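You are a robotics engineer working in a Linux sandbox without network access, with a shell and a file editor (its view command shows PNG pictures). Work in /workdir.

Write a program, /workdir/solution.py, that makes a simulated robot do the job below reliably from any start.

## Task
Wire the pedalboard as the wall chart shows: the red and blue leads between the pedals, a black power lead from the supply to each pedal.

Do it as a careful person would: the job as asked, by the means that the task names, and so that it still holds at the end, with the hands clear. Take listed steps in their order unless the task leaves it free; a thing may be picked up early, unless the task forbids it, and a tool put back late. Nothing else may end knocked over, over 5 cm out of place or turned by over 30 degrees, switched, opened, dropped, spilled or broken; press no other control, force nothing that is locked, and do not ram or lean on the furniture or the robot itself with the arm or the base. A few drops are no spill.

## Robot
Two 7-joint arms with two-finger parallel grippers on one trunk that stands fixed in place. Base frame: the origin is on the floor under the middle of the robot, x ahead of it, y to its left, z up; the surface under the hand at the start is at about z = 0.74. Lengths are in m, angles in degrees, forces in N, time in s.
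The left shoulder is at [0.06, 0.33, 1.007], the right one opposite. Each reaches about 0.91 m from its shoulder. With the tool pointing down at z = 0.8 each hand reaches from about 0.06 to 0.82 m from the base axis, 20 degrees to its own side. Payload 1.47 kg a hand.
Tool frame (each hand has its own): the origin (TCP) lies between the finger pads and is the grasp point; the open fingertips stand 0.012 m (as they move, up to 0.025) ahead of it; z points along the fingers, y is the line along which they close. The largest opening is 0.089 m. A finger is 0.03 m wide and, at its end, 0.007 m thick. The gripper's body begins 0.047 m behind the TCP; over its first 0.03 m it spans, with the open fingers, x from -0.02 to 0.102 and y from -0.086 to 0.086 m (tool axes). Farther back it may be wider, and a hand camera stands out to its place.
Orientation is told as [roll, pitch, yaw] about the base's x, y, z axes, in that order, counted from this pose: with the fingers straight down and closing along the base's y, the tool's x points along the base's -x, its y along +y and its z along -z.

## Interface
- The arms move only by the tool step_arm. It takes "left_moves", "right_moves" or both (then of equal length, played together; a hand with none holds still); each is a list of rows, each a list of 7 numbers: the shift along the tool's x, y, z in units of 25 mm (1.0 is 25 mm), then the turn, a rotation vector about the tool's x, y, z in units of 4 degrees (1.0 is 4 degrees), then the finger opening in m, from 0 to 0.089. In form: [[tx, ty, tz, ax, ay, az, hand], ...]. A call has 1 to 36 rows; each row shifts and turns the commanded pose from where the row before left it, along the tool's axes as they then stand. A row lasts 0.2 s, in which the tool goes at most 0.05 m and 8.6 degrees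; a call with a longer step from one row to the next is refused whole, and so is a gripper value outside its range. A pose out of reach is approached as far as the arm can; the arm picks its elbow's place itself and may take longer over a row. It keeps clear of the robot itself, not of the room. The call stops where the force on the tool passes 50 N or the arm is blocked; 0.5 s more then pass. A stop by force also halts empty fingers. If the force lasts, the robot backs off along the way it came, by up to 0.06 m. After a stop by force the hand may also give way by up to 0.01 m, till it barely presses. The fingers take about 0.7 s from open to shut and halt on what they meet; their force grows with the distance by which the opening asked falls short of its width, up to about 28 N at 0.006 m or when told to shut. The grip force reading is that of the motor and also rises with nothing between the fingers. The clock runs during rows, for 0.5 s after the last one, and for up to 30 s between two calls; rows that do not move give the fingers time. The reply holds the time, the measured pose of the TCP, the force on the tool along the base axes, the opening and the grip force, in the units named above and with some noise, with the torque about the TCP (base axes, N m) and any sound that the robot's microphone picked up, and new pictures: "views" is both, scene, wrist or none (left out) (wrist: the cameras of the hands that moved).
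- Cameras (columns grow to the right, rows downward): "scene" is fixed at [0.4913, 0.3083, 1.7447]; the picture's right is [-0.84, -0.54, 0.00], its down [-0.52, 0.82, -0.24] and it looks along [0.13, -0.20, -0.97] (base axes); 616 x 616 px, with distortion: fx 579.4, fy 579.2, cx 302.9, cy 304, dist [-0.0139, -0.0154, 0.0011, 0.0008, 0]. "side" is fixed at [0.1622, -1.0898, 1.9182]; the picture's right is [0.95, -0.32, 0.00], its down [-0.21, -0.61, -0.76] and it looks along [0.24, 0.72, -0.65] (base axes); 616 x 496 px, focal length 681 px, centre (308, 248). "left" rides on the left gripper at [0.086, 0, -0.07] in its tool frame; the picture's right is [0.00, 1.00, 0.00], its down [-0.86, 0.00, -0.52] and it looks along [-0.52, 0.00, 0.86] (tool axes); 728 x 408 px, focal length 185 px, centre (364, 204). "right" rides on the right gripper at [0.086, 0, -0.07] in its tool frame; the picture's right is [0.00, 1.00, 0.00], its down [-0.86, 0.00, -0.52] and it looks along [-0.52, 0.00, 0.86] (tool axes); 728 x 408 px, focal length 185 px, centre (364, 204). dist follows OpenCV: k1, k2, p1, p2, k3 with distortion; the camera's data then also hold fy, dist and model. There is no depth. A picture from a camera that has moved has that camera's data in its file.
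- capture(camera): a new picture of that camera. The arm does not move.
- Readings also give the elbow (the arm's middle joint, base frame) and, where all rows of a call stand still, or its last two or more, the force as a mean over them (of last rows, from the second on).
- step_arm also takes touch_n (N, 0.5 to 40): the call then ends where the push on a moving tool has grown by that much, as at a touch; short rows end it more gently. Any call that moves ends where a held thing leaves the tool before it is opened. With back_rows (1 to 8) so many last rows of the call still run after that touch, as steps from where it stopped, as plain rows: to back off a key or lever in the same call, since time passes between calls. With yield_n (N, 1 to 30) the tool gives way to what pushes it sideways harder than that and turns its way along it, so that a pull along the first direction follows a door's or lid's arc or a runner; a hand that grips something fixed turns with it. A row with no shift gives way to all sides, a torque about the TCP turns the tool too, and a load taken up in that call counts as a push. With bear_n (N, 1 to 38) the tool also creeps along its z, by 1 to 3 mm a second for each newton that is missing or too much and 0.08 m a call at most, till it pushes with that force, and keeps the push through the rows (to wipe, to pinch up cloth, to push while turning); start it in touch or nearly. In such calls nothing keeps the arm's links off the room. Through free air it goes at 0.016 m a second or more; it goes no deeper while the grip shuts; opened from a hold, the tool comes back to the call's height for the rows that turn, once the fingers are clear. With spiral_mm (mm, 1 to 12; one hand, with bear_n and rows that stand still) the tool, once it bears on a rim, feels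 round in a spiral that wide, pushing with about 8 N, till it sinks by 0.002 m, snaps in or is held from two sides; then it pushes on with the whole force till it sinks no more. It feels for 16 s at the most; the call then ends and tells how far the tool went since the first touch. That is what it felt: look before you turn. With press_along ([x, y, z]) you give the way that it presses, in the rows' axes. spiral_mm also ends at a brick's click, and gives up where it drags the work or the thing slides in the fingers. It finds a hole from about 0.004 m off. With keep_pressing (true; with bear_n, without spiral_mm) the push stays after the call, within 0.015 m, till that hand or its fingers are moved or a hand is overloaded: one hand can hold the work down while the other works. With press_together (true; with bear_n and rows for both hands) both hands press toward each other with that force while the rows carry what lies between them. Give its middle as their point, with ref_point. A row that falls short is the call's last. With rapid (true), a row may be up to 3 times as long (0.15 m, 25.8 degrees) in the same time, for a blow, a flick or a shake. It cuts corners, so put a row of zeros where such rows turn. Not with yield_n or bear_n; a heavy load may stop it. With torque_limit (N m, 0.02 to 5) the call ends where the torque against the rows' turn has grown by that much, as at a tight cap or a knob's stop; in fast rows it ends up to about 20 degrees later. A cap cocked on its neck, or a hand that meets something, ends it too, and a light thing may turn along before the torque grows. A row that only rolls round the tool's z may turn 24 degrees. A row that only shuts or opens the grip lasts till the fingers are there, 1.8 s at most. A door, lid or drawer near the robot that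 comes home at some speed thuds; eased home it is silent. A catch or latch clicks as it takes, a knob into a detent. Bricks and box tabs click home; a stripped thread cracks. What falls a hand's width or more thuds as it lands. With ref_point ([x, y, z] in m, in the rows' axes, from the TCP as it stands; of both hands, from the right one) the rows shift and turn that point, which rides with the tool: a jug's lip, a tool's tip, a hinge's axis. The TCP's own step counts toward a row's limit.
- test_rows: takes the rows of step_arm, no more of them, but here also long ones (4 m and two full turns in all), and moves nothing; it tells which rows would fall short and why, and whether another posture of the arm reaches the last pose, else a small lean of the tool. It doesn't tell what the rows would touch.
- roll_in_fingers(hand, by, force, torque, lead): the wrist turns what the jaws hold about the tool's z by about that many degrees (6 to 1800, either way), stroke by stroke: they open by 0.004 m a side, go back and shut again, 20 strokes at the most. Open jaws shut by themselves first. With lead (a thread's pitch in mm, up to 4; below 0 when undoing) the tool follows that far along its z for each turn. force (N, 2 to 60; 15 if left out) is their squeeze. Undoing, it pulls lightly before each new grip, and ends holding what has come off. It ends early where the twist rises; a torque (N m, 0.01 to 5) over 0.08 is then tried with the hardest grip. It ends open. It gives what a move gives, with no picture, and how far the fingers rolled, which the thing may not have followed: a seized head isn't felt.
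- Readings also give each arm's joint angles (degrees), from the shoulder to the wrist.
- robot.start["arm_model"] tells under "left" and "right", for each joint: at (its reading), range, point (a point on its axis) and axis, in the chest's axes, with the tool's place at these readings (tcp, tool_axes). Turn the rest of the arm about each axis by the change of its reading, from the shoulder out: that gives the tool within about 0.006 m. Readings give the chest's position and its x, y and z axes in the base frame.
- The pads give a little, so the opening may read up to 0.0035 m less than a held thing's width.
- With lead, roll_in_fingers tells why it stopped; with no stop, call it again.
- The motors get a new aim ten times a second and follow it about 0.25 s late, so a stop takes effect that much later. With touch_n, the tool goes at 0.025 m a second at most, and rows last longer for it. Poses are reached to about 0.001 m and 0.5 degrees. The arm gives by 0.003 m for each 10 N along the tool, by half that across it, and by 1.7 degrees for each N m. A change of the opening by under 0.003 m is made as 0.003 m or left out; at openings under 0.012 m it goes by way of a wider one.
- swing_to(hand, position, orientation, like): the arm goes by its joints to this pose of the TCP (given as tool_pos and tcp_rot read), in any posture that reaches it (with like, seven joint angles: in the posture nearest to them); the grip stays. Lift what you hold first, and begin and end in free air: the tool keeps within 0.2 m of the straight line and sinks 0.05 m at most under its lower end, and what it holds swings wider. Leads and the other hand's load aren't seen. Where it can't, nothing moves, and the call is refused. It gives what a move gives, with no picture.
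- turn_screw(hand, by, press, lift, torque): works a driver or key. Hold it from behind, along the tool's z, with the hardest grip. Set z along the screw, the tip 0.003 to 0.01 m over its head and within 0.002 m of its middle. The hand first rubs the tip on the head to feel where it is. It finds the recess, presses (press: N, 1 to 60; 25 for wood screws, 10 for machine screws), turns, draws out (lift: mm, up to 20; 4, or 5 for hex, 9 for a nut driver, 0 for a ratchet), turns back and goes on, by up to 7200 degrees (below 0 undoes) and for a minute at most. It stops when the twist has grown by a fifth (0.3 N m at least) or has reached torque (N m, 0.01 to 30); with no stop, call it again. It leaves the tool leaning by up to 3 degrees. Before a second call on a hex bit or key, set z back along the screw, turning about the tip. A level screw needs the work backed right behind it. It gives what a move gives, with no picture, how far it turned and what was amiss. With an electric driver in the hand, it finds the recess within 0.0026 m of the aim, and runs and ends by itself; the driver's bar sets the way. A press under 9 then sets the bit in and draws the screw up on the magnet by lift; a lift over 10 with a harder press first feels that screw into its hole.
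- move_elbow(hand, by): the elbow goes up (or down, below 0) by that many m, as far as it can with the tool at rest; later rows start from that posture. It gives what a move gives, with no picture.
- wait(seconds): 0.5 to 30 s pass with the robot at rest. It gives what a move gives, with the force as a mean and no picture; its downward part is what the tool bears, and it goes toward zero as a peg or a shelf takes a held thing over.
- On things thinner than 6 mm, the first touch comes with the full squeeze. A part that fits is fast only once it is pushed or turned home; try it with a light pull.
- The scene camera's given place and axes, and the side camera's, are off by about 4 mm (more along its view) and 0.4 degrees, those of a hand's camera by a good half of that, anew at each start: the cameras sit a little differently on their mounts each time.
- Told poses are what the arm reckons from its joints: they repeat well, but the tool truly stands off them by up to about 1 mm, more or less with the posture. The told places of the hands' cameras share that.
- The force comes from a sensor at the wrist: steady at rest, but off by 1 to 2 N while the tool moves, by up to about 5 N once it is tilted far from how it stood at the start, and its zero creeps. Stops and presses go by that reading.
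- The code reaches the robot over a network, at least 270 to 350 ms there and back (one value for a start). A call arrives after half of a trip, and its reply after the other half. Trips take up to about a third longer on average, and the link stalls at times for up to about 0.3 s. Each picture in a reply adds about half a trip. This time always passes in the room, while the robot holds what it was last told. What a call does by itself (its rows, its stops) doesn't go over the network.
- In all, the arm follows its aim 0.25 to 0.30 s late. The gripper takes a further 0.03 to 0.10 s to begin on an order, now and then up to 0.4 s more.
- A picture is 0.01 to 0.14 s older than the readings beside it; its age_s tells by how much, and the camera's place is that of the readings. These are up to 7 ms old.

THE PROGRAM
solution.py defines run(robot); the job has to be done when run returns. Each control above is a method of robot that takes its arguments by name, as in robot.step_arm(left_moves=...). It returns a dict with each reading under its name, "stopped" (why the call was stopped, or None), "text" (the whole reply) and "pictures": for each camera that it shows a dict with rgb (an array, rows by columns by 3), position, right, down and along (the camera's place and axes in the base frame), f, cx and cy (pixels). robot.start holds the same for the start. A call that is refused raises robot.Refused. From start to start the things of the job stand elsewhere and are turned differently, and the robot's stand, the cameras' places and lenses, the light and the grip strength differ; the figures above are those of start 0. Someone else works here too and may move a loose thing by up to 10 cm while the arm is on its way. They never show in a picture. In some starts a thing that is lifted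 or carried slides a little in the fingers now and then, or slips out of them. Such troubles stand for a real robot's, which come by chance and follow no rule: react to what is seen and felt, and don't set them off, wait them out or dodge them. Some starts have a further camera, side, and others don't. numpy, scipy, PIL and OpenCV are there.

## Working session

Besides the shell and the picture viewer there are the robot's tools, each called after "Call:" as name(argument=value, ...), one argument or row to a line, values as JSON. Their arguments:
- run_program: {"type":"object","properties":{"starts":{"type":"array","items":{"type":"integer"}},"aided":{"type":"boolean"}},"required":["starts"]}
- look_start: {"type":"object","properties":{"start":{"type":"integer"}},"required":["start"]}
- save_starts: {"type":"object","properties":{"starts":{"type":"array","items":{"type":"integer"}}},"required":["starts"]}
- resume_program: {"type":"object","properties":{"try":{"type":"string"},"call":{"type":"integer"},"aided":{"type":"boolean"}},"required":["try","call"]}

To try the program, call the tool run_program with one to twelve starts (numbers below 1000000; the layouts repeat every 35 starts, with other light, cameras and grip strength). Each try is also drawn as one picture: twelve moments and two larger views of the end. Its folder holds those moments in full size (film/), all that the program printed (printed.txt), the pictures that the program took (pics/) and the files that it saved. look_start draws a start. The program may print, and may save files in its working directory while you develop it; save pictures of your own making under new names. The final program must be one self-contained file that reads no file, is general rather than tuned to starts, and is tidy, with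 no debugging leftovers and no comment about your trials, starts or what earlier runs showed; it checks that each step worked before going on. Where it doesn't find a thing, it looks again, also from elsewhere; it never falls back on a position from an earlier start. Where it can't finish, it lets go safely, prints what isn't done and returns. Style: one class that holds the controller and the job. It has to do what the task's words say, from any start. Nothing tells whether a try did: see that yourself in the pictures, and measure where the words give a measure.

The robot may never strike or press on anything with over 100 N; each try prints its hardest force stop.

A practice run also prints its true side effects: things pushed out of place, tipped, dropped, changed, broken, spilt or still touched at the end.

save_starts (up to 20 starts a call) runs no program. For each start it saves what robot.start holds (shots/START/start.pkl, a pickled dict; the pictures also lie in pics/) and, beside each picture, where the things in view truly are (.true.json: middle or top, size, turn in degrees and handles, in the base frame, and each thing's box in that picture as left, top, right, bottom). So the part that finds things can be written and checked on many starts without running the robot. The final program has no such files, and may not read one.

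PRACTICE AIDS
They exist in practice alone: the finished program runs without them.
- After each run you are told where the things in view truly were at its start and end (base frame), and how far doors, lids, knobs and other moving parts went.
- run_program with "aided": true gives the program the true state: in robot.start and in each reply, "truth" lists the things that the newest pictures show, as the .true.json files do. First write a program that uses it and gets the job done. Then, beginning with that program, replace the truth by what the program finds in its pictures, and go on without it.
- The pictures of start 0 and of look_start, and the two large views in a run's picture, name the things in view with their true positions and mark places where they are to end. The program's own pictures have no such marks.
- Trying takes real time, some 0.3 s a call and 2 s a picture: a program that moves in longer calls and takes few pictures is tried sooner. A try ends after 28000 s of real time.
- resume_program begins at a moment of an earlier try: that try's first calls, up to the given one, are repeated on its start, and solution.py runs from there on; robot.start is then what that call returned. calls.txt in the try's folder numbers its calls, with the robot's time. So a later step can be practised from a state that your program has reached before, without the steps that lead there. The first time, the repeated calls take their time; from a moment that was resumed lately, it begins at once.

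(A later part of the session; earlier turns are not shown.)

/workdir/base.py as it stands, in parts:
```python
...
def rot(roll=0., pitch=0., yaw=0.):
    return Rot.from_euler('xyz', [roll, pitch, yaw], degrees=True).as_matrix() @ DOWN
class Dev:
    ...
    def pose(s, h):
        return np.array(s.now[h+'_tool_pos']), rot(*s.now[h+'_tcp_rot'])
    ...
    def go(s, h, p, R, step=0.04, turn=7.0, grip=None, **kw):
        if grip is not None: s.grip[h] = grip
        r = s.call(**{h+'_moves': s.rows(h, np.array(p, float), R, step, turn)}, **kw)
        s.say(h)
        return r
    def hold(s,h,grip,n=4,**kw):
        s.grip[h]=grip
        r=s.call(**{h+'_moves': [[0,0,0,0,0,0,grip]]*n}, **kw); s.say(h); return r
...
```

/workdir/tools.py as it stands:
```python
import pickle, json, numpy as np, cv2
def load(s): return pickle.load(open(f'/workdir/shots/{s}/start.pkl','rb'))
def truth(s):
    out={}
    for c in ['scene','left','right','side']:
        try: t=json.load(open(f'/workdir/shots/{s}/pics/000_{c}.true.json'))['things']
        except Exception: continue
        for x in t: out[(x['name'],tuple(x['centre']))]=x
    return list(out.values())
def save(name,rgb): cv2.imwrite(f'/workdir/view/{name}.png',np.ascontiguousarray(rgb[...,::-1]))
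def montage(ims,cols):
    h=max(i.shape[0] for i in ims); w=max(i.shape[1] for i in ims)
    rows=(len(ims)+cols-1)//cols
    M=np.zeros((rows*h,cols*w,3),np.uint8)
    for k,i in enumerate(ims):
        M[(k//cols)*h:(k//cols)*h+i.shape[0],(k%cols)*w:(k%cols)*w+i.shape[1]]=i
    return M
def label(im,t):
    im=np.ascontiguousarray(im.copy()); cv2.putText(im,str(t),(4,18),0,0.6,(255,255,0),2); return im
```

```bash
cd /workdir; ls runs/003_start1 runs/003_start1/pics runs/003_start1/film; cat runs/003_start1/calls.txt | cut -c1-200; head -30 runs/003_start1/printed.txt | cut -c1-300
```

```text
runs/003_start1:
calls.txt
film
film.png
pics
printed.txt
solution.py

runs/003_start1/film:
00_0s.png
01_0s.png
02_5s.png
03_5s.png
04_5s.png
05_11s.png
06_11s.png
07_18s.png
08_18s.png
09_18s.png
10_21s.png
11_21s.png

runs/003_start1/pics:
000_left.json
000_left.png
000_right.json
000_right.png
000_scene.json
000_scene.png
000_side.json
000_side.png
002_left.json
002_left.png
002_scene.json
002_scene.png
003_left.json
003_left.png
004_left.json
004_left.png
006_left.json
006_left.png
007_left.json
007_left.png
008_left.json
008_left.png
008_scene.json
008_scene.png
009_side.json
009_side.png
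010_left.json
010_left.png
1 2.2 s step_arm
2 4.9 s step_arm
3 8.3 s step_arm
4 11.0 s step_arm
5 12.9 s step_arm
6 14.7 s step_arm
7 17.6 s step_arm
8 18.3 s capture
9 20.9 s step_arm
/workdir/runs/003_start1
['stopped', 'text', 'time_s', 'left_tool_pos', 'left_tcp_rot', 'left_wrist_force', 'left_ft_torque', 'left_grip_width', 'left_grip_force', 'left_joint angles', 'left_elbow', 'right_tool_pos', 'right_tcp_rot', 'right_wrist_force', 'right_ft_torque', 'right_grip_width', 'right_grip_force', 'right_join
right t 2.2 [0.3501, -0.3504, 1.05] [0.2, 0.0, 0.0] F [-0.3, 0.3, 0.4] T [-0.04, -0.03, 0.0] g 0.0888 0.1 J [33.0, -42.8, -25.9, 135.3, -17.1, 84.7, -165.0] None real 2.4
left t 4.9 [0.5, 0.1503, 0.9501] [0.0, 0.0, 0.0] F [0.0, 0.1, 0.0] T [-0.02, 0.0, 0.0] g 0.0888 0.1 J [24.2, 2.0, -2.0, 117.5, 0.1, 60.5, -157.9] None real 5.2
time_s: 4.9
left_tool_pos: [0.5, 0.1503, 0.9501]
left_tcp_rot: [0.0, 0.0, 0.0]
left_wrist_force: [0.0, 0.1, 0.0]
left_ft_torque: [-0.02, 0.0, 0.0]
left_grip_width: 0.0888
left_grip_force: 0.1
left_joint angles: [24.2, 2.0, -2.0, 117.5, 0.1, 60.5, -157.9]
left_elbow: [0.1182, 0.306, 1.298]
right_tool_pos: [0.3501, -0.3499, 1.0504]
right_tcp_rot: [0.0, 0.0, -0.1]
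right_wrist_force: [-0.6, 0.0, 0.4]
right_ft_torque: [-0.01, -0.07, 0.0]
right_grip_width: 0.0888
right_grip_force: 0.1
right_joint angles: [33.0, -42.8, -25.7, 135.2, -17.2, 84.8, -164.8]
right_elbow: [-0.065, -0.438, 1.2541]
left joints allow a turn about the tool's z of: [10.0, -330.0]
chest position: [-0.0001, -0.0001, 1.0071]
chest axes: [[1.0, 0.0, 0.0], [0.0, 1.0, 0.0], [0.0, 0.0, 1.0]]
[{'name': 'red patch lead', 'centre': [0.564, 0.319, 0.744], 'corners': [[0.559, 0.244, 0.747], [0.559, 0.244, 0.747], [0.568, 0.394, 0.747], [0.568, 0.394, 0.747]], 'top_z': 0.747}, {'name': 'red patch plug', 'centre': [0.57, 0.427, 0.747], 'size': [0.014, 0.014, 0.07], 'yaw': -5.0, 'tilt': 90, 'fo
left t 8.3 [0.5597, 0.33, 0.8005] [0.0, 0.0, 0.0] F [-0.2, 0.3, 0.1] T [-0.05, -0.02, 0.0] g 0.0888 0.1 J [-12.0, 20.2, 12.3, 121.3, -6.7, 39.1, -175.3] None real 4.9
left t 11.0 [0.5602, 0.211, 0.7998] [0.0, 0.0, 0.0] F [-0.1, 0.2, 0.0] T [-0.04, -0.01, 0.0] g 0.0888 0.1 J [-1.8, 22.9, 15.8, 117.8, -9.3, 40.5, -160.1] None real 3.6
left t 12.9 [0.5606, 0.0893, 0.8002] [0.0, 0.0, 0.0] F [-0.1, 0.1, -0.1] T [-0.03, -0.01, 0.0] g 0.0888 0.0 J [9.4, 29.8, 18.0, 107.3, -12.6, 44.9, -145.9] None real 3.6
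left t 14.7 [0.5592, -0.0298, 0.7992] [0.0, 0.1, 0.0] F [-0.3, 0.2, -0.1] T [-0.05, -0.03, 0.0] g 0.0888 0.1 J [20.8, 40.6, 18.8, 89.8, -15.4, 52.2, -135.1] None real 3.1
left t 17.6 [0.5309, 0.1491, 0.8206] [-0.1, -20.3, 0.0] F [-0.2, 0.1, -0.1] T [-0.03, -0.04, 0.0] g 0.0888 0.1 J [13.2, 12.0, 6.9, 135.8, -31.9, 15.3, -130.7] None real 5.2
```

```bash
cd /workdir; cat >> tools.py <<'E'
def pic(run,name):
    import glob
    f=glob.glob(f'/workdir/runs/{run:03d}_*/pics/{name}.png')[0]
    d=json.load(open(f[:-3]+'json'))
    for k in ('position','right','down','along'): d[k]=np.array(d[k])
    d['rgb']=cv2.imread(f)[...,::-1].copy()
    return d
def gam(im,g=0.6): return (255*(im/255.)**g).astype(np.uint8)
E
python3 -c "
from tools import *
ims=[gam(pic(3,n)['rgb']) for n in ['002_left','003_left','004_left','007_left','008_left','010_left']]
save('a',montage(ims,2))
"
```

```text
(no output)
```

View /workdir/view/a.png

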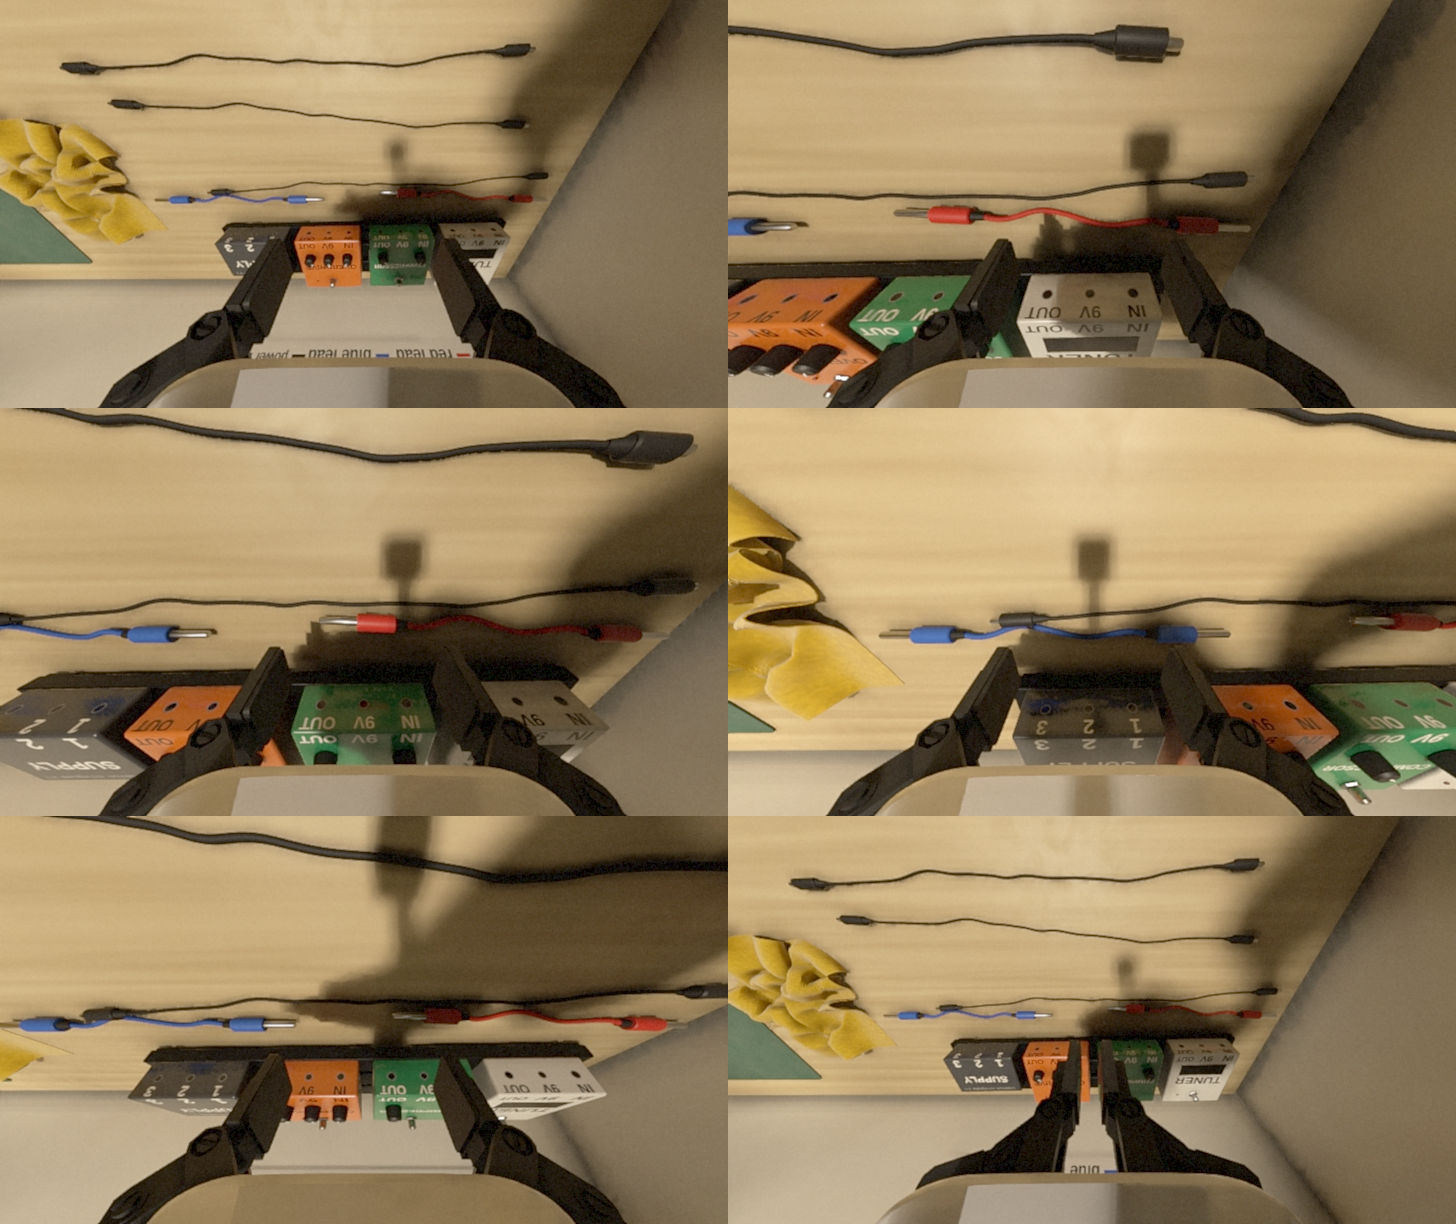

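```bash
cd /workdir; cat >> tools.py <<'E'
def proj(c,P):
    P=np.asarray(P,float); d=P-c['position']
    z=d@c['along']; x=d@c['right']/z; y=d@c['down']/z
    if 'dist' in c:
        k1,k2,p1,p2,k3=c['dist']; r2=x*x+y*y; q=1+k1*r2+k2*r2**2+k3*r2**3
        x,y=x*q+2*p1*x*y+p2*(r2+2*x*x), y*q+p1*(r2+2*y*y)+2*p2*x*y
    return np.stack([c['f']*x+c['cx'],c.get('fy',c['f'])*y+c['cy']],-1),z
def rect(c,o,a,b,w,h,res,interp=cv2.INTER_CUBIC):
    u,v=np.meshgrid(np.arange(w)*res,np.arange(h)*res)
    P=np.array(o)+u[...,None]*np.array(a)+v[...,None]*np.array(b)
    q,z=proj(c,P); q[z<0.01]=-99
    return cv2.remap(c['rgb'],(q[...,0]-0.5).astype('f4'),(q[...,1]-0.5).astype('f4'),interp)
E
python3 -c "
from tools import *
a=np.radians(1); U=np.array([np.cos(a),np.sin(a),0]); V=np.array([-np.sin(a),np.cos(a),0]); C=np.array([0.674,0.151,0])
ims=[]
for n in ['002_left','003_left','004_left','006_left','007_left','008_left']:
    im=gam(rect(pic(3,n),C-0.0575*U+0.27*V+[0,0,0.82],-V,[0,0,-1],1620,270,1/3000))
    im=np.ascontiguousarray(im)
    for k in range(0,1620,30): cv2.line(im,(k,262),(k,270 if k%150 else 250),(0,255,255))
    for k in range(0,270,30): cv2.line(im,(0,k),(15,k),(0,255,255))
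    ims.append(im)
save('a',montage(ims,1))
"
```

```text
(no output)
```

View /workdir/view/a.png

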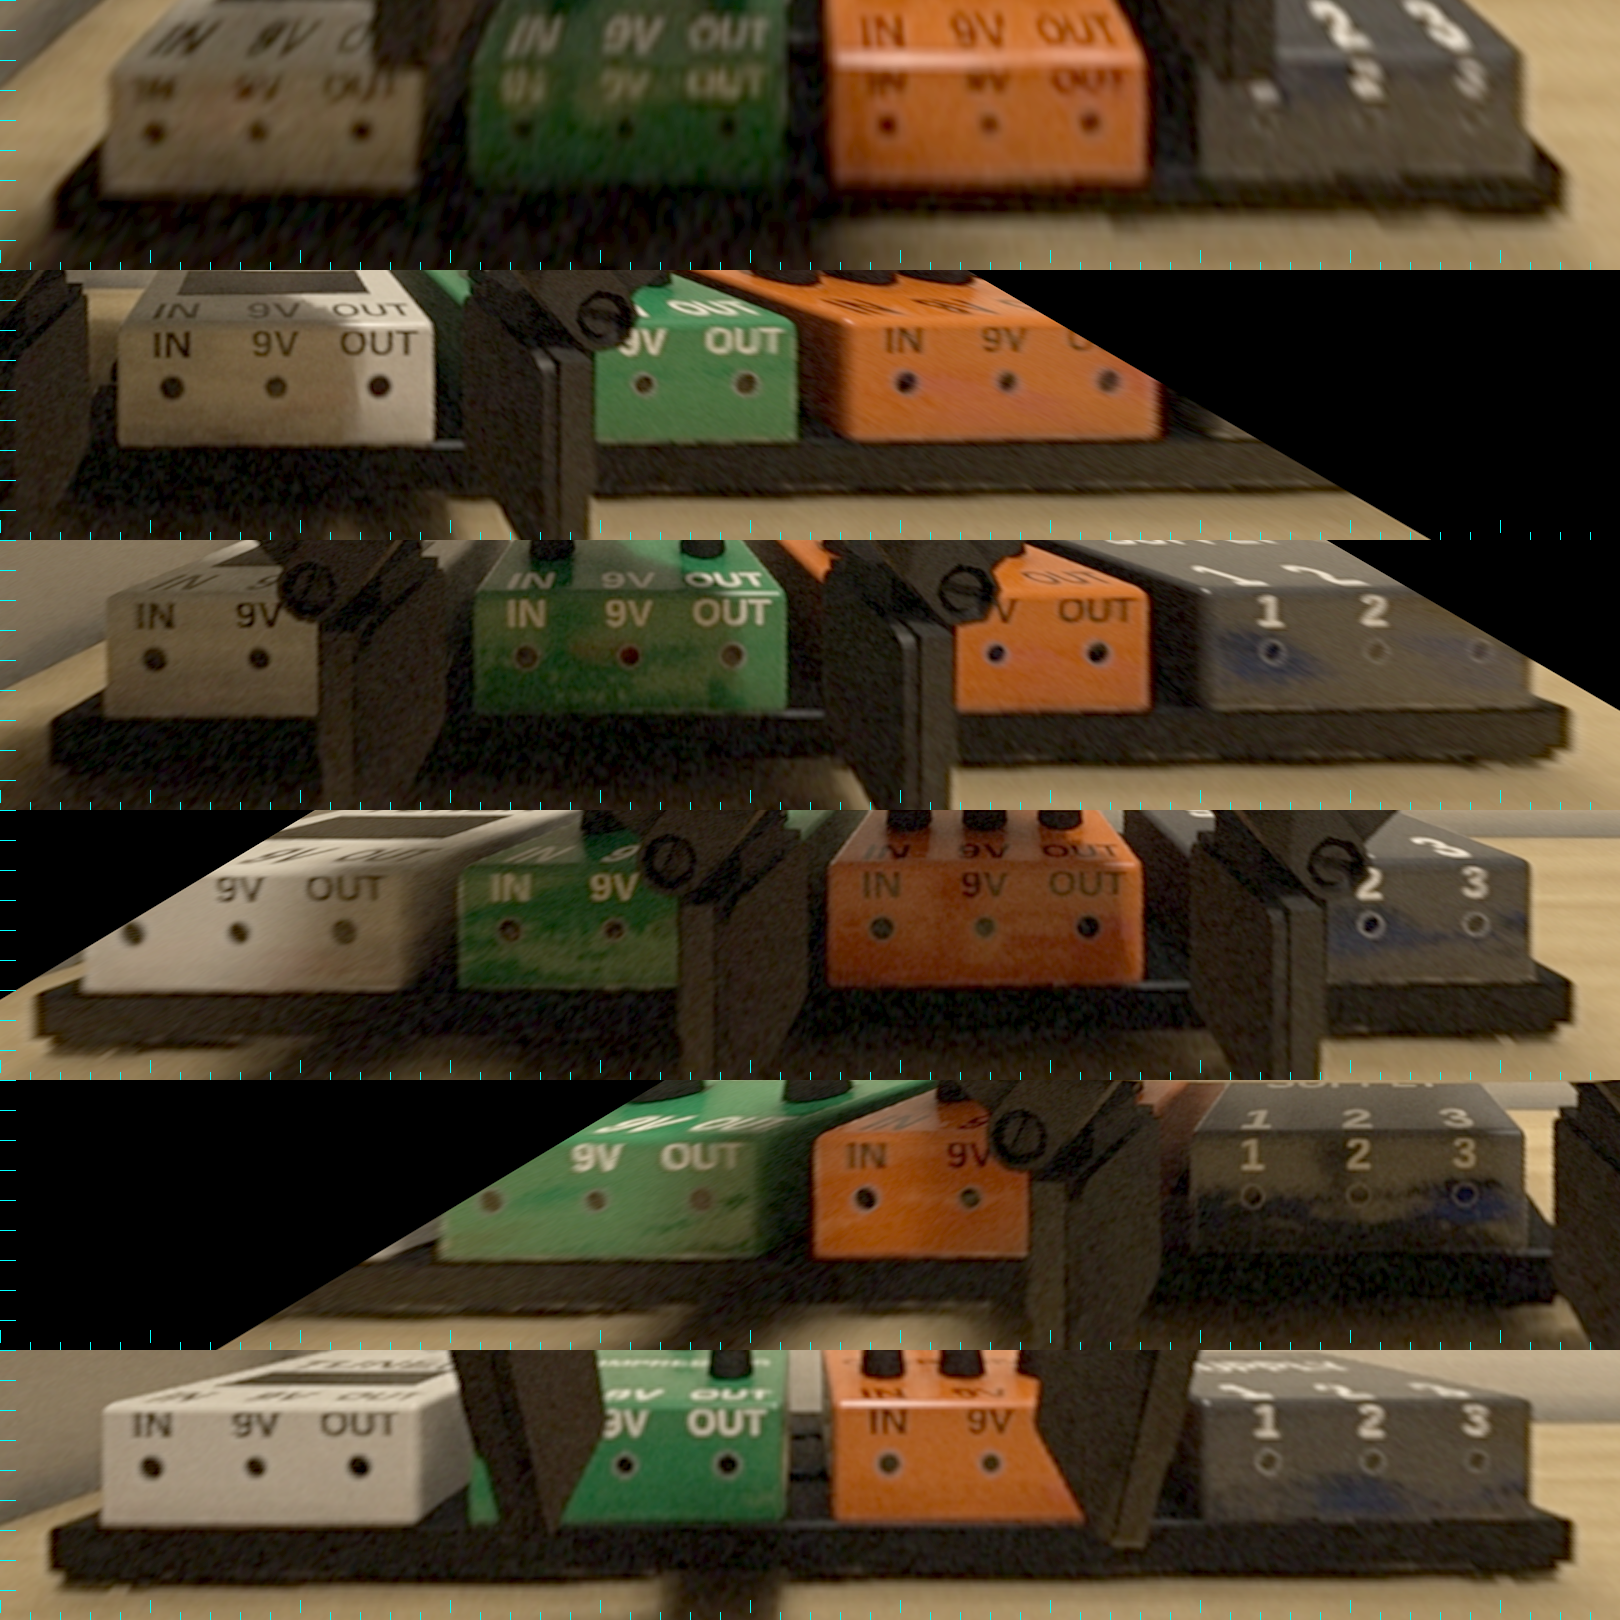

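```bash
cd /workdir; cat > ba0.py <<'E'
from tools import *
from scipy.optimize import least_squares
from scipy.spatial.transform import Rotation as Rot
a=np.radians(1); U=np.array([np.cos(a),np.sin(a),0]); V=np.array([-np.sin(a),np.cos(a),0]); C=np.array([0.674,0.151,0])
obs={'002_left':(0,{0:(154,131),1:(257,130),2:(361,130),6:(887,124),7:(989,123),8:(1090,122)}),
'003_left':(270,{0:(172,387),1:(276,386),2:(379,386),4:(644,384),5:(747,383),6:(906,382),7:(1008,381),8:(1109,380)}),
'004_left':(540,{0:(155,659),1:(259,658),3:(526,656),4:(629,655.5),5:(733,655),7:(996,653),8:(1098,652),9:(1272,651),10:(1376,650),11:(1480,650)}),
'006_left':(810,{0:(133,933),1:(238,932),2:(343,931),3:(510,930),4:(614,929),6:(881,928),7:(985,927),8:(1088,927),10:(1371,924),11:(1476,923)}),
'007_left':(1080,{3:(490,1201),4:(595,1200),5:(701,1199),6:(865,1198),7:(969,1197),9:(1253,1195),10:(1358,1194),11:(1464,1194)}),
'008_left':(1350,{0:(151,1467),1:(255,1466),2:(359,1466),4:(625,1464),5:(728,1464),6:(889,1463),7:(991,1463),9:(1268,1461),10:(1372,1460.5),11:(1476,1460)})}
O=[]
for n,(y0,h) in obs.items():
    c=pic(3,n)
    for k,(x,y) in h.items():
        P=C-0.0575*U+0.27*V+[0,0,0.82]-V*x/3000+np.array([0,0,-1])*(y-y0)/3000
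        O.append((c,k,proj(c,P)[0]))
def adj(c,e):
    A=np.stack([c['right'],c['down'],c['along']],1); B=A@Rot.from_rotvec(e[3:]).as_matrix()
    return dict(c,position=c['position']+A@e[:3],right=B[:,0],down=B[:,1],along=B[:,2])
def res(p):
    e=p[:6]; X=p[6:].reshape(12,3)
    return np.concatenate([np.concatenate([proj(adj(c,e),X[k])[0]-q for c,k,q in O])/0.4,e[:3]/0.0025,e[3:]/0.004])
X0=np.array([C-0.06*U+V*v+[0,0,0.78] for v in np.linspace(.22,-.22,12)])
r=least_squares(res,np.r_[np.zeros(6),X0.ravel()],x_scale=1e-3)
print(r.x[:6].round(4),np.std(r.fun[:-6])*0.4)
X=r.x[6:].reshape(12,3)-C
print(np.c_[X@U,X@V,X[:,2]].round(4)); print(np.diff(X@V).round(4))
E
python3 ba0.py
```

```text
[-0.     -0.0006  0.0017  0.0009  0.0004  0.0059] 0.25907474533027136
[[-0.0628  0.2112  0.7828]
 [-0.0629  0.1779  0.783 ]
 [-0.0631  0.1448  0.7829]
 [-0.0627  0.0929  0.7828]
 [-0.0628  0.0597  0.783 ]
 [-0.0628  0.0264  0.783 ]
 [-0.0628 -0.0255  0.7829]
 [-0.0628 -0.0585  0.783 ]
 [-0.0629 -0.0914  0.783 ]
 [-0.0617 -0.149   0.7825]
 [-0.0619 -0.1831  0.7826]
 [-0.0617 -0.2174  0.7824]]
[-0.0333 -0.0331 -0.052  -0.0332 -0.0332 -0.0519 -0.033  -0.0329 -0.0576
 -0.034  -0.0344]
```

```bash
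cd /workdir; python3 -c "
from tools import *
ims=[]
for n,x,y in [('003_left',0.453,0.355),('003_left',0.570,0.427),('004_left',0.558,0.211),('007_left',0.569,-0.166),('007_left',0.555,-0.085),('006_left',0.569,0.05)]:
    im=gam(rect(pic(3,n),[x+0.025,y+0.06,0.7465],[0,-1,0],[-1,0,0],720,300,1/6000))
    im=np.ascontiguousarray(im)
    for k in range(0,720,30): cv2.line(im,(k,290 if k%60 else 280),(k,300),(0,255,255))
    cv2.circle(im,(360,150),2,(0,255,0))
    ims.append(im)
save('a',montage(ims,2))
"
```

```text
(no output)
```

View /workdir/view/a.png

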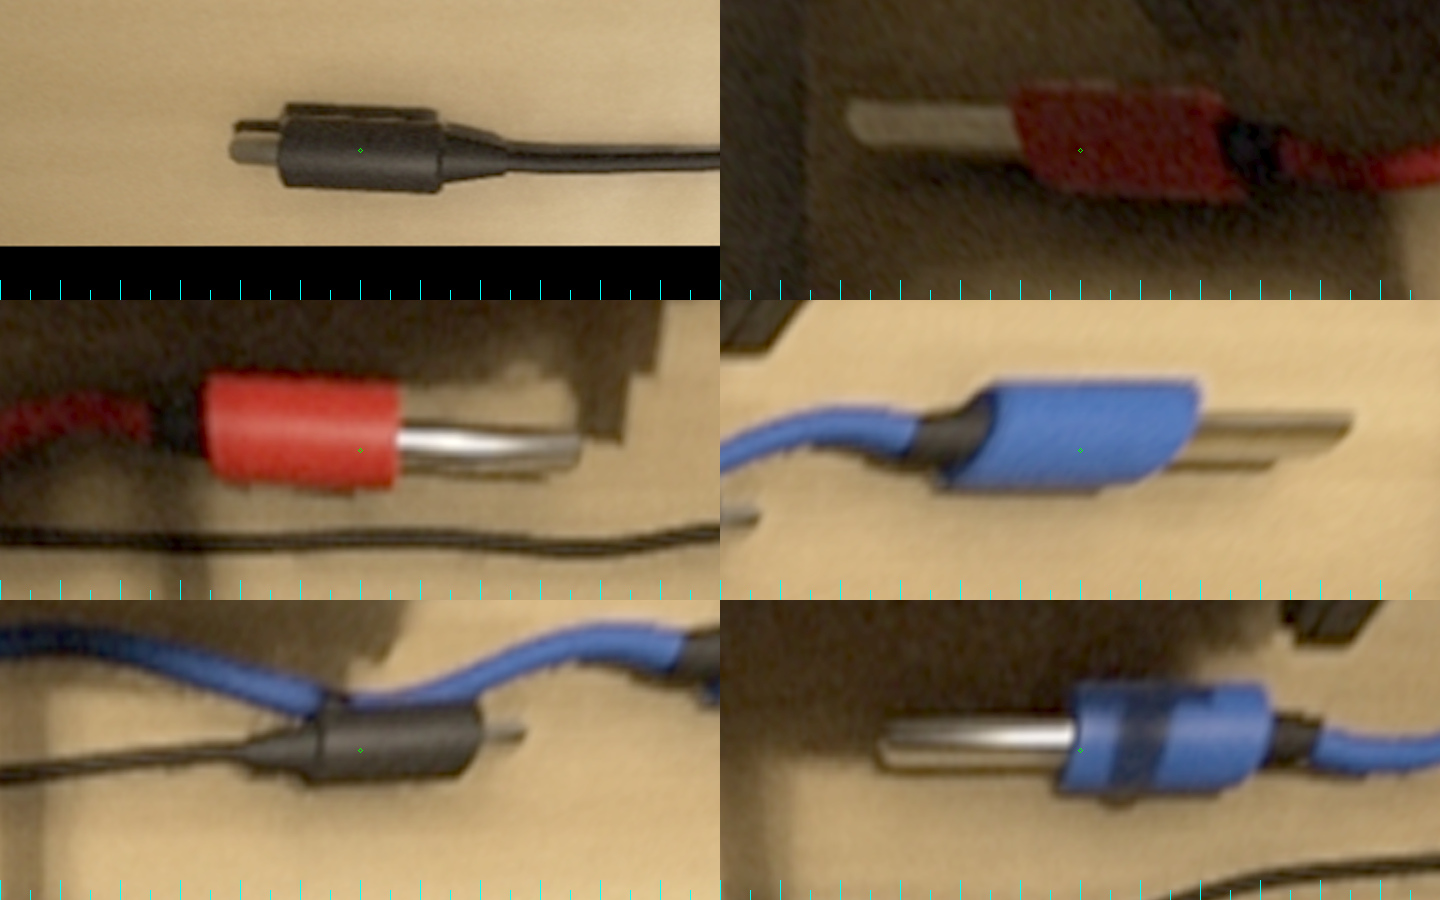

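```bash
cd /workdir; cat >> base.py <<'E'
SOCK={'tuner in':.211,'tuner 9v':.178,'tuner out':.145,'comp in':.093,'comp 9v':.060,'comp out':.027,'od in':-.025,'od 9v':-.058,'od out':-.091,'s1':-.149,'s2':-.183,'s3':-.217}
def unit(a): return np.array([math.cos(math.radians(a)),math.sin(math.radians(a)),0])
def show(r,what='plug'):
    for t in r.get('truth',[]):
        if what in t['name'] or 'board' in t['name']: print('   ',t['name'],t['centre'],t.get('yaw'),t.get('tilt'))
E
cat > solution.py <<'E'
import sys; sys.path.insert(0,'/workdir')
from base import *
def run(robot):
    d=Dev(robot)
    C=np.array([0.674,0.151,0]); U=unit(1); V=unit(91); Z=np.array([0,0,1.])
    sock=lambda n: C-0.0628*U+SOCK[n]*V+0.7828*Z
    d.go('right',[0.35,-0.35,1.05],rot())
    for g in (0.05,0.03,0.012):
        d.go('left',[0.495,0.25,0.785],rot(0,0,20),grip=g)
        d.go('left',[0.495,0.25,0.75],rot(0,0,20),step=0.002,touch_n=3)
    d.go('left',[0.495,0.25,0.83],rot(0,0,20),grip=0.03)
    th=85; p=np.array([0.570,0.427,0])-0.014*unit(th)
    d.go('left',p+0.82*Z,rot(0,0,th),views='wrist')
    d.go('left',p+0.767*Z,rot(0,0,th),step=0.01,views='wrist')
    d.hold('left',0.0,n=3,views='wrist')
    d.go('left',p+0.90*Z,rot(0,0,th),step=0.02,views='both'); show(d.now,'red patch plug')
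    s=sock('comp in')
    d.go('left',s-0.16*U+0.12*Z,rot(0,0,1),step=0.02,views='both'); show(d.now,'red patch plug')
    robot.capture(camera='side')
    d.go('left',s-0.06*U+0.0198*Z,rot(0,0,1),step=0.02,views='both'); show(d.now,'red patch plug')
    d.go('left',s-0.045*U+0.0198*Z,rot(0,0,1),step=0.002,touch_n=3,views='wrist'); print(d.now['text'])
    d.hold('left',0.0,n=2,bear_n=20,spiral_mm=5,press_along=[-1,0,0],views='both'); print(d.now['text']); show(d.now,'red patch plug')
    d.hold('left',0.024,n=3,views='wrist')
    p,R=d.pose('left')
    d.go('left',p+0.08*Z,R,views='both'); show(d.now)
    robot.capture(camera='side')
E
```

```text
(no output)
```

Call:
run_program(
  starts=[1],
  aided=true,
)

```text
start 1: the program ran to its end; ended at 49 s after 20 calls; force stops 0; side effects: none; picture: runs/004_start1/film.png
truly, at the start (base frame, m): red patch lead middle [0.564, 0.319, 0.744]; red patch plug middle [0.57, 0.427, 0.747], turned -5.0 degrees; red patch plug middle [0.558, 0.211, 0.747], turned -9.0 degrees; blue patch lead middle [0.569, -0.058, 0.744]; blue patch plug middle [0.569, 0.05, 0.747], turned -2.0 degrees; blue patch plug middle [0.569, -0.166, 0.747], turned -5.0 degrees; power lead middle [0.544, 0.17, 0.742]; power plug middle [0.529, 0.425, 0.746], turned 3.0 degrees; power plug middle [0.555, -0.085, 0.746], turned -177.0 degrees; power lead middle [0.442, 0.1, 0.742]; power plug middle [0.453, 0.355, 0.746], turned -3.0 degrees; power plug middle [0.428, -0.156, 0.746], turned 177.0 degrees; power lead middle [0.383, 0.07, 0.742]; power plug middle [0.374, 0.325, 0.746], turned 2.0 degrees; power plug middle [0.389, -0.186, 0.746], turned -178.0 degrees; pedalboard middle [0.674, 0.151, 0.778],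 turned -89.0 degrees
truly, at the end (base frame, m): red patch lead middle [0.504, 0.222, 0.766]; red patch plug middle [0.606, 0.245, 0.782], turned 95.0 degrees; red patch plug middle [0.417, 0.164, 0.748], turned -175.0 degrees; blue patch lead middle [0.569, -0.058, 0.744]; blue patch plug middle [0.569, 0.05, 0.747], turned -2.0 degrees; blue patch plug middle [0.569, -0.166, 0.747], turned -5.0 degrees; power lead middle [0.523, 0.171, 0.742]; power plug middle [0.529, 0.424, 0.746], turned -3.0 degrees; power plug middle [0.555, -0.081, 0.746], turned -174.0 degrees; power lead middle [0.439, 0.1, 0.742]; power plug middle [0.453, 0.355, 0.746], turned -3.0 degrees; power plug middle [0.428, -0.156, 0.746], turned 177.0 degrees; power lead middle [0.382, 0.07, 0.742]; power plug middle [0.374, 0.325, 0.746], turned 2.0 degrees; power plug middle [0.389, -0.186, 0.746], turned -178.0 degrees; pedalboard middle [0.675, 0.151, 0.778], turned -89.0 degrees
 turn about the tool's z of: [10.0, -360.0]
chest position: [-0.0001, -0.0001, 1.0071]
chest axes: [[1.0, 0.0, 0.0], [0.0, 1.0, 0.0], [0.0, 0.0, 1.0]]
left t 44.2 [0.593, 0.2441, 0.8018] [0.3, 0.9, 0.7] F [5.1, 1.8, -3.9] T [-0.04, 0.04, 0.07] g 0.0139 28.1 J [17.4, 26.6, -8.9, 110.4, 5.5, 44.3, -173.8] stopped in row 2 (left hand): it sank and bears again, or is held from two sides; the commanded pose is now the measured one real 18.0
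time_s: 44.2
left_tool_pos: [0.593, 0.2441, 0.8018]
left_tcp_rot: [0.3, 0.9, 0.7]
left_wrist_force: [5.1, 1.8, -3.9]
left_mean force: [-7.77, 2.05, 0.66]
left_ft_torque: [-0.04, 0.04, 0.07]
left_grip_width: 0.0139
left_grip_force: 28.1
left_joint angles: [17.4, 26.6, -8.9, 110.4, 5.5, 44.3, -173.8]
left_elbow: [0.2321, 0.285, 1.2461]
right_tool_pos: [0.3503, -0.3498, 1.0504]
right_tcp_rot: [0.0, 0.0, 0.0]
right_wrist_force: [-0.2, -0.1, 0.1]
right_mean force: [-0.14, -0.28, 0.02]
right_ft_torque: [0.03, 0.0, 0.02]
right_grip_width: 0.0888
right_grip_force: 0.2
right_joint angles: [33.0, -42.8, -25.7, 135.2, -17.2, 84.8, -164.8]
right_elbow: [-0.0648, -0.4378, 1.2542]
left joints allow a turn about the tool's z of: [40.0, -360.0]
the left tool went since the first touch: [0.0202, 0.0013, -0.0002]
chest position: [0.0001, 0.0, 1.0071]
chest axes: [[1.0, 0.0, -0.0002], [0.0, 1.0, -0.0001], [0.0002, 0.0001, 1.0]]
heard: snap
stopped in row 2 (left hand): it sank and bears again, or is held from two sides; the commanded pose is now the measured one
    red patch plug [0.606, 0.245, 0.782] 97.0 89
    red patch plug [0.417, 0.164, 0.748] -174.0 82
    pedalboard [0.675, 0.151, 0.778] -89.0 0
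left t 47.0 [0.593, 0.2441, 0.8018] [0.3, 0.9, 0.8] F [0.0, 0.4, 0.0] T [-0.07, 0.0, 0.0] g 0.0245 0.1 J [17.4, 26.6, -8.8, 110.4, 5.5, 44.3, -173.7] None real 3.6
left t 48.5 [0.5903, 0.2441, 0.8811] [0.3, 1.1, 0.8] F [-0.9, 0.1, -0.4] T [-0.01, -0.12, 0.0] g 0.0245 0.1 J [17.2, 18.8, -8.7, 107.3, 3.3, 55.2, -172.2] None real 2.8
    red patch plug [0.606, 0.245, 0.782] 95.0 90
    red patch plug [0.417, 0.164, 0.748] -175.0 82
    blue patch plug [0.569, 0.05, 0.747] -2.0 90
    blue patch plug [0.569, -0.166, 0.747] -5.0 90
    power plug [0.529, 0.424, 0.746] -3.0 90
    power plug [0.555, -0.081, 0.746] -174.0 90
    power plug [0.453, 0.355, 0.746] -3.0 90
    power plug [0.428, -0.156, 0.746] 177.0 90
    power plug [0.374, 0.325, 0.746] 2.0 90
    power plug [0.389, -0.186, 0.746] -178.0 90
    pedalboard [0.675, 0.151, 0.778] -89.0 0
```

```bash
cd /workdir; grep -E '^left t|^right t|plug|heard' runs/004_start1/printed.txt | cut -c1-220 | head -32; ls runs/004_start1/pics | grep png | tr '\n' ' '; python3 -c "
from tools import *
import glob,os
n=sorted(os.path.basename(f)[:-4] for f in glob.glob('runs/004*/pics/*left.png'))[1:]
print(n)
ims=[label(gam(pic(4,k)['rgb']),k) for k in n]
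save('a',montage(ims[:10],2))
"
```

```text
right t 2.2 [0.3496, -0.3503, 1.0491] [0.2, 0.0, 0.0] F [-0.1, 0.2, 0.0] T [-0.04, 0.0, 0.0] g 0.0888 0.0 J [33.0, -42.8, -25.9, 135.4, -17.1, 84.6, -165.0] None real 2.7
left t 4.5 [0.4955, 0.2507, 0.7852] [-0.1, 0.1, 20.1] F [0.0, -0.3, -0.2] T [0.03, -0.01, 0.01] g 0.0499 0.0 J [17.6, 13.3, -7.2, 134.4, 3.4, 32.4, -152.1] None real 2.5
left t 8.0 [0.4949, 0.2499, 0.7629] [-0.1, 0.0, 20.1] F [-0.3, 0.4, 0.2] T [-0.03, -0.01, 0.01] g 0.0499 0.6 J [17.2, 16.6, -6.5, 134.7, 4.0, 28.7, -152.5] stopped in row 13 (left hand): the force on the tool changed by 
left t 9.4 [0.4953, 0.2502, 0.7853] [0.2, -0.3, 20.0] F [0.0, -0.1, 0.1] T [0.01, 0.0, 0.0] g 0.03 0.1 J [17.6, 13.2, -6.9, 134.7, 2.3, 32.1, -151.1] None real 2.5
left t 12.6 [0.4951, 0.2498, 0.7651] [0.0, 0.1, 20.0] F [-0.3, -0.1, 0.4] T [0.02, -0.03, 0.01] g 0.03 0.1 J [16.7, 16.4, -6.0, 134.6, 3.6, 29.3, -152.2] stopped in row 12 (left hand): the force on the tool changed by as
left t 14.2 [0.4951, 0.2497, 0.7848] [0.0, 0.1, 20.0] F [-0.2, 0.2, -0.2] T [-0.03, -0.03, 0.0] g 0.012 0.1 J [16.7, 13.4, -6.2, 134.4, 2.8, 32.4, -151.6] None real 1.8
left t 17.6 [0.4948, 0.2501, 0.7654] [0.0, 0.1, 20.0] F [0.0, 0.1, 0.2] T [0.0, 0.01, 0.01] g 0.012 0.0 J [16.3, 16.3, -5.6, 134.7, 3.4, 29.3, -152.1] stopped in row 12 (left hand): the force on the tool changed by as mu
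left t 19.0 [0.495, 0.25, 0.83] [0.1, -0.5, 20.0] F [-0.2, 0.0, -0.1] T [0.0, -0.02, 0.0] g 0.03 0.1 J [16.5, 6.9, -5.9, 133.6, 0.6, 39.1, -149.8] None real 1.5
left t 21.9 [0.5692, 0.4126, 0.8195] [0.3, 0.4, 84.8] F [0.3, -0.2, 0.2] T [0.03, 0.03, 0.0] g 0.03 0.2 J [7.3, 21.2, -17.5, 116.4, 9.4, 44.0, -111.1] None real 4.5
left t 24.2 [0.5687, 0.4135, 0.7667] [0.0, -0.4, 85.2] F [-0.2, 0.5, 0.2] T [-0.08, -0.04, 0.01] g 0.03 0.1 J [8.1, 27.5, -17.6, 117.9, 12.9, 36.3, -113.0] None real 4.2
left t 26.2 [0.5688, 0.4135, 0.7668] [-0.1, -0.5, 85.1] F [0.0, 0.3, 0.0] T [-0.04, 0.0, 0.01] g 0.0139 27.9 J [8.1, 27.5, -17.6, 117.9, 12.9, 36.3, -113.0] None real 4.4
left t 28.7 [0.5689, 0.4132, 0.9004] [0.0, -0.1, 85.1] F [-0.3, 0.2, -0.5] T [-0.02, -0.05, 0.0] g 0.0139 27.9 J [9.4, 13.4, -20.0, 112.6, 5.4, 55.0, -108.1] None real 8.0
    red patch plug [0.57, 0.426, 0.881] 178.0 90
    red patch plug [0.556, 0.255, 0.768] -84.0 39
left t 32.5 [0.4488, 0.241, 0.9034] [-0.4, 0.2, 0.6] F [0.2, 0.4, -0.3] T [-0.04, 0.02, 0.01] g 0.0139 27.8 J [20.1, -8.7, -7.2, 137.4, -0.9, 51.3, -165.9] None real 12.7
    red patch plug [0.462, 0.241, 0.884] 98.0 89
    red patch plug [0.429, 0.195, 0.761] -129.0 56
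left t 35.8 [0.5498, 0.2427, 0.803] [-0.2, -0.2, 1.2] F [-0.4, 0.2, -0.3] T [-0.04, -0.07, 0.01] g 0.0139 28.2 J [19.8, 19.2, -10.0, 122.1, 5.5, 38.8, -172.7] None real 8.8
    red patch plug [0.563, 0.243, 0.784] 93.0 90
    red patch plug [0.403, 0.131, 0.748] -176.0 82
left t 38.7 [0.5636, 0.2421, 0.8017] [0.1, 0.3, 1.3] F [-1.6, 1.1, -0.8] T [0.02, -0.03, 0.06] g 0.0139 28.4 J [19.3, 21.8, -9.7, 118.2, 5.4, 40.7, -172.6] None real 9.3
left t 44.2 [0.593, 0.2441, 0.8018] [0.3, 0.9, 0.7] F [5.1, 1.8, -3.9] T [-0.04, 0.04, 0.07] g 0.0139 28.1 J [17.4, 26.6, -8.9, 110.4, 5.5, 44.3, -173.8] stopped in row 2 (left hand): it sank and bears again, or is held 
heard: snap
    red patch plug [0.606, 0.245, 0.782] 97.0 89
    red patch plug [0.417, 0.164, 0.748] -174.0 82
left t 47.0 [0.593, 0.2441, 0.8018] [0.3, 0.9, 0.8] F [0.0, 0.4, 0.0] T [-0.07, 0.0, 0.0] g 0.0245 0.1 J [17.4, 26.6, -8.8, 110.4, 5.5, 44.3, -173.7] None real 3.6
left t 48.5 [0.5903, 0.2441, 0.8811] [0.3, 1.1, 0.8] F [-0.9, 0.1, -0.4] T [-0.01, -0.12, 0.0] g 0.0245 0.1 J [17.2, 18.8, -8.7, 107.3, 3.3, 55.2, -172.2] None real 2.8
    red patch plug [0.606, 0.245, 0.782] 95.0 90
    red patch plug [0.417, 0.164, 0.748] -175.0 82
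    blue patch plug [0.569, 0.05, 0.747] -2.0 90
    blue patch plug [0.569, -0.166, 0.747] -5.0 90
    power plug [0.529, 0.424, 0.746] -3.0 90
000_left.png 000_right.png 000_scene.png 000_side.png 011_left.png 013_left.png 014_left.png 015_left.png 015_scene.png 016_left.png 016_scene.png 017_side.png 018_left.png 018_scene.png 019_left.png 020_left.png 020_scene.png 021_left.png 022_left.png 022_scene.png 023_side.png ['011_left', '013_left', '014_left', '015_left', '016_left', '018_left', '019_left', '020_left', '021_left', '022_left']
```

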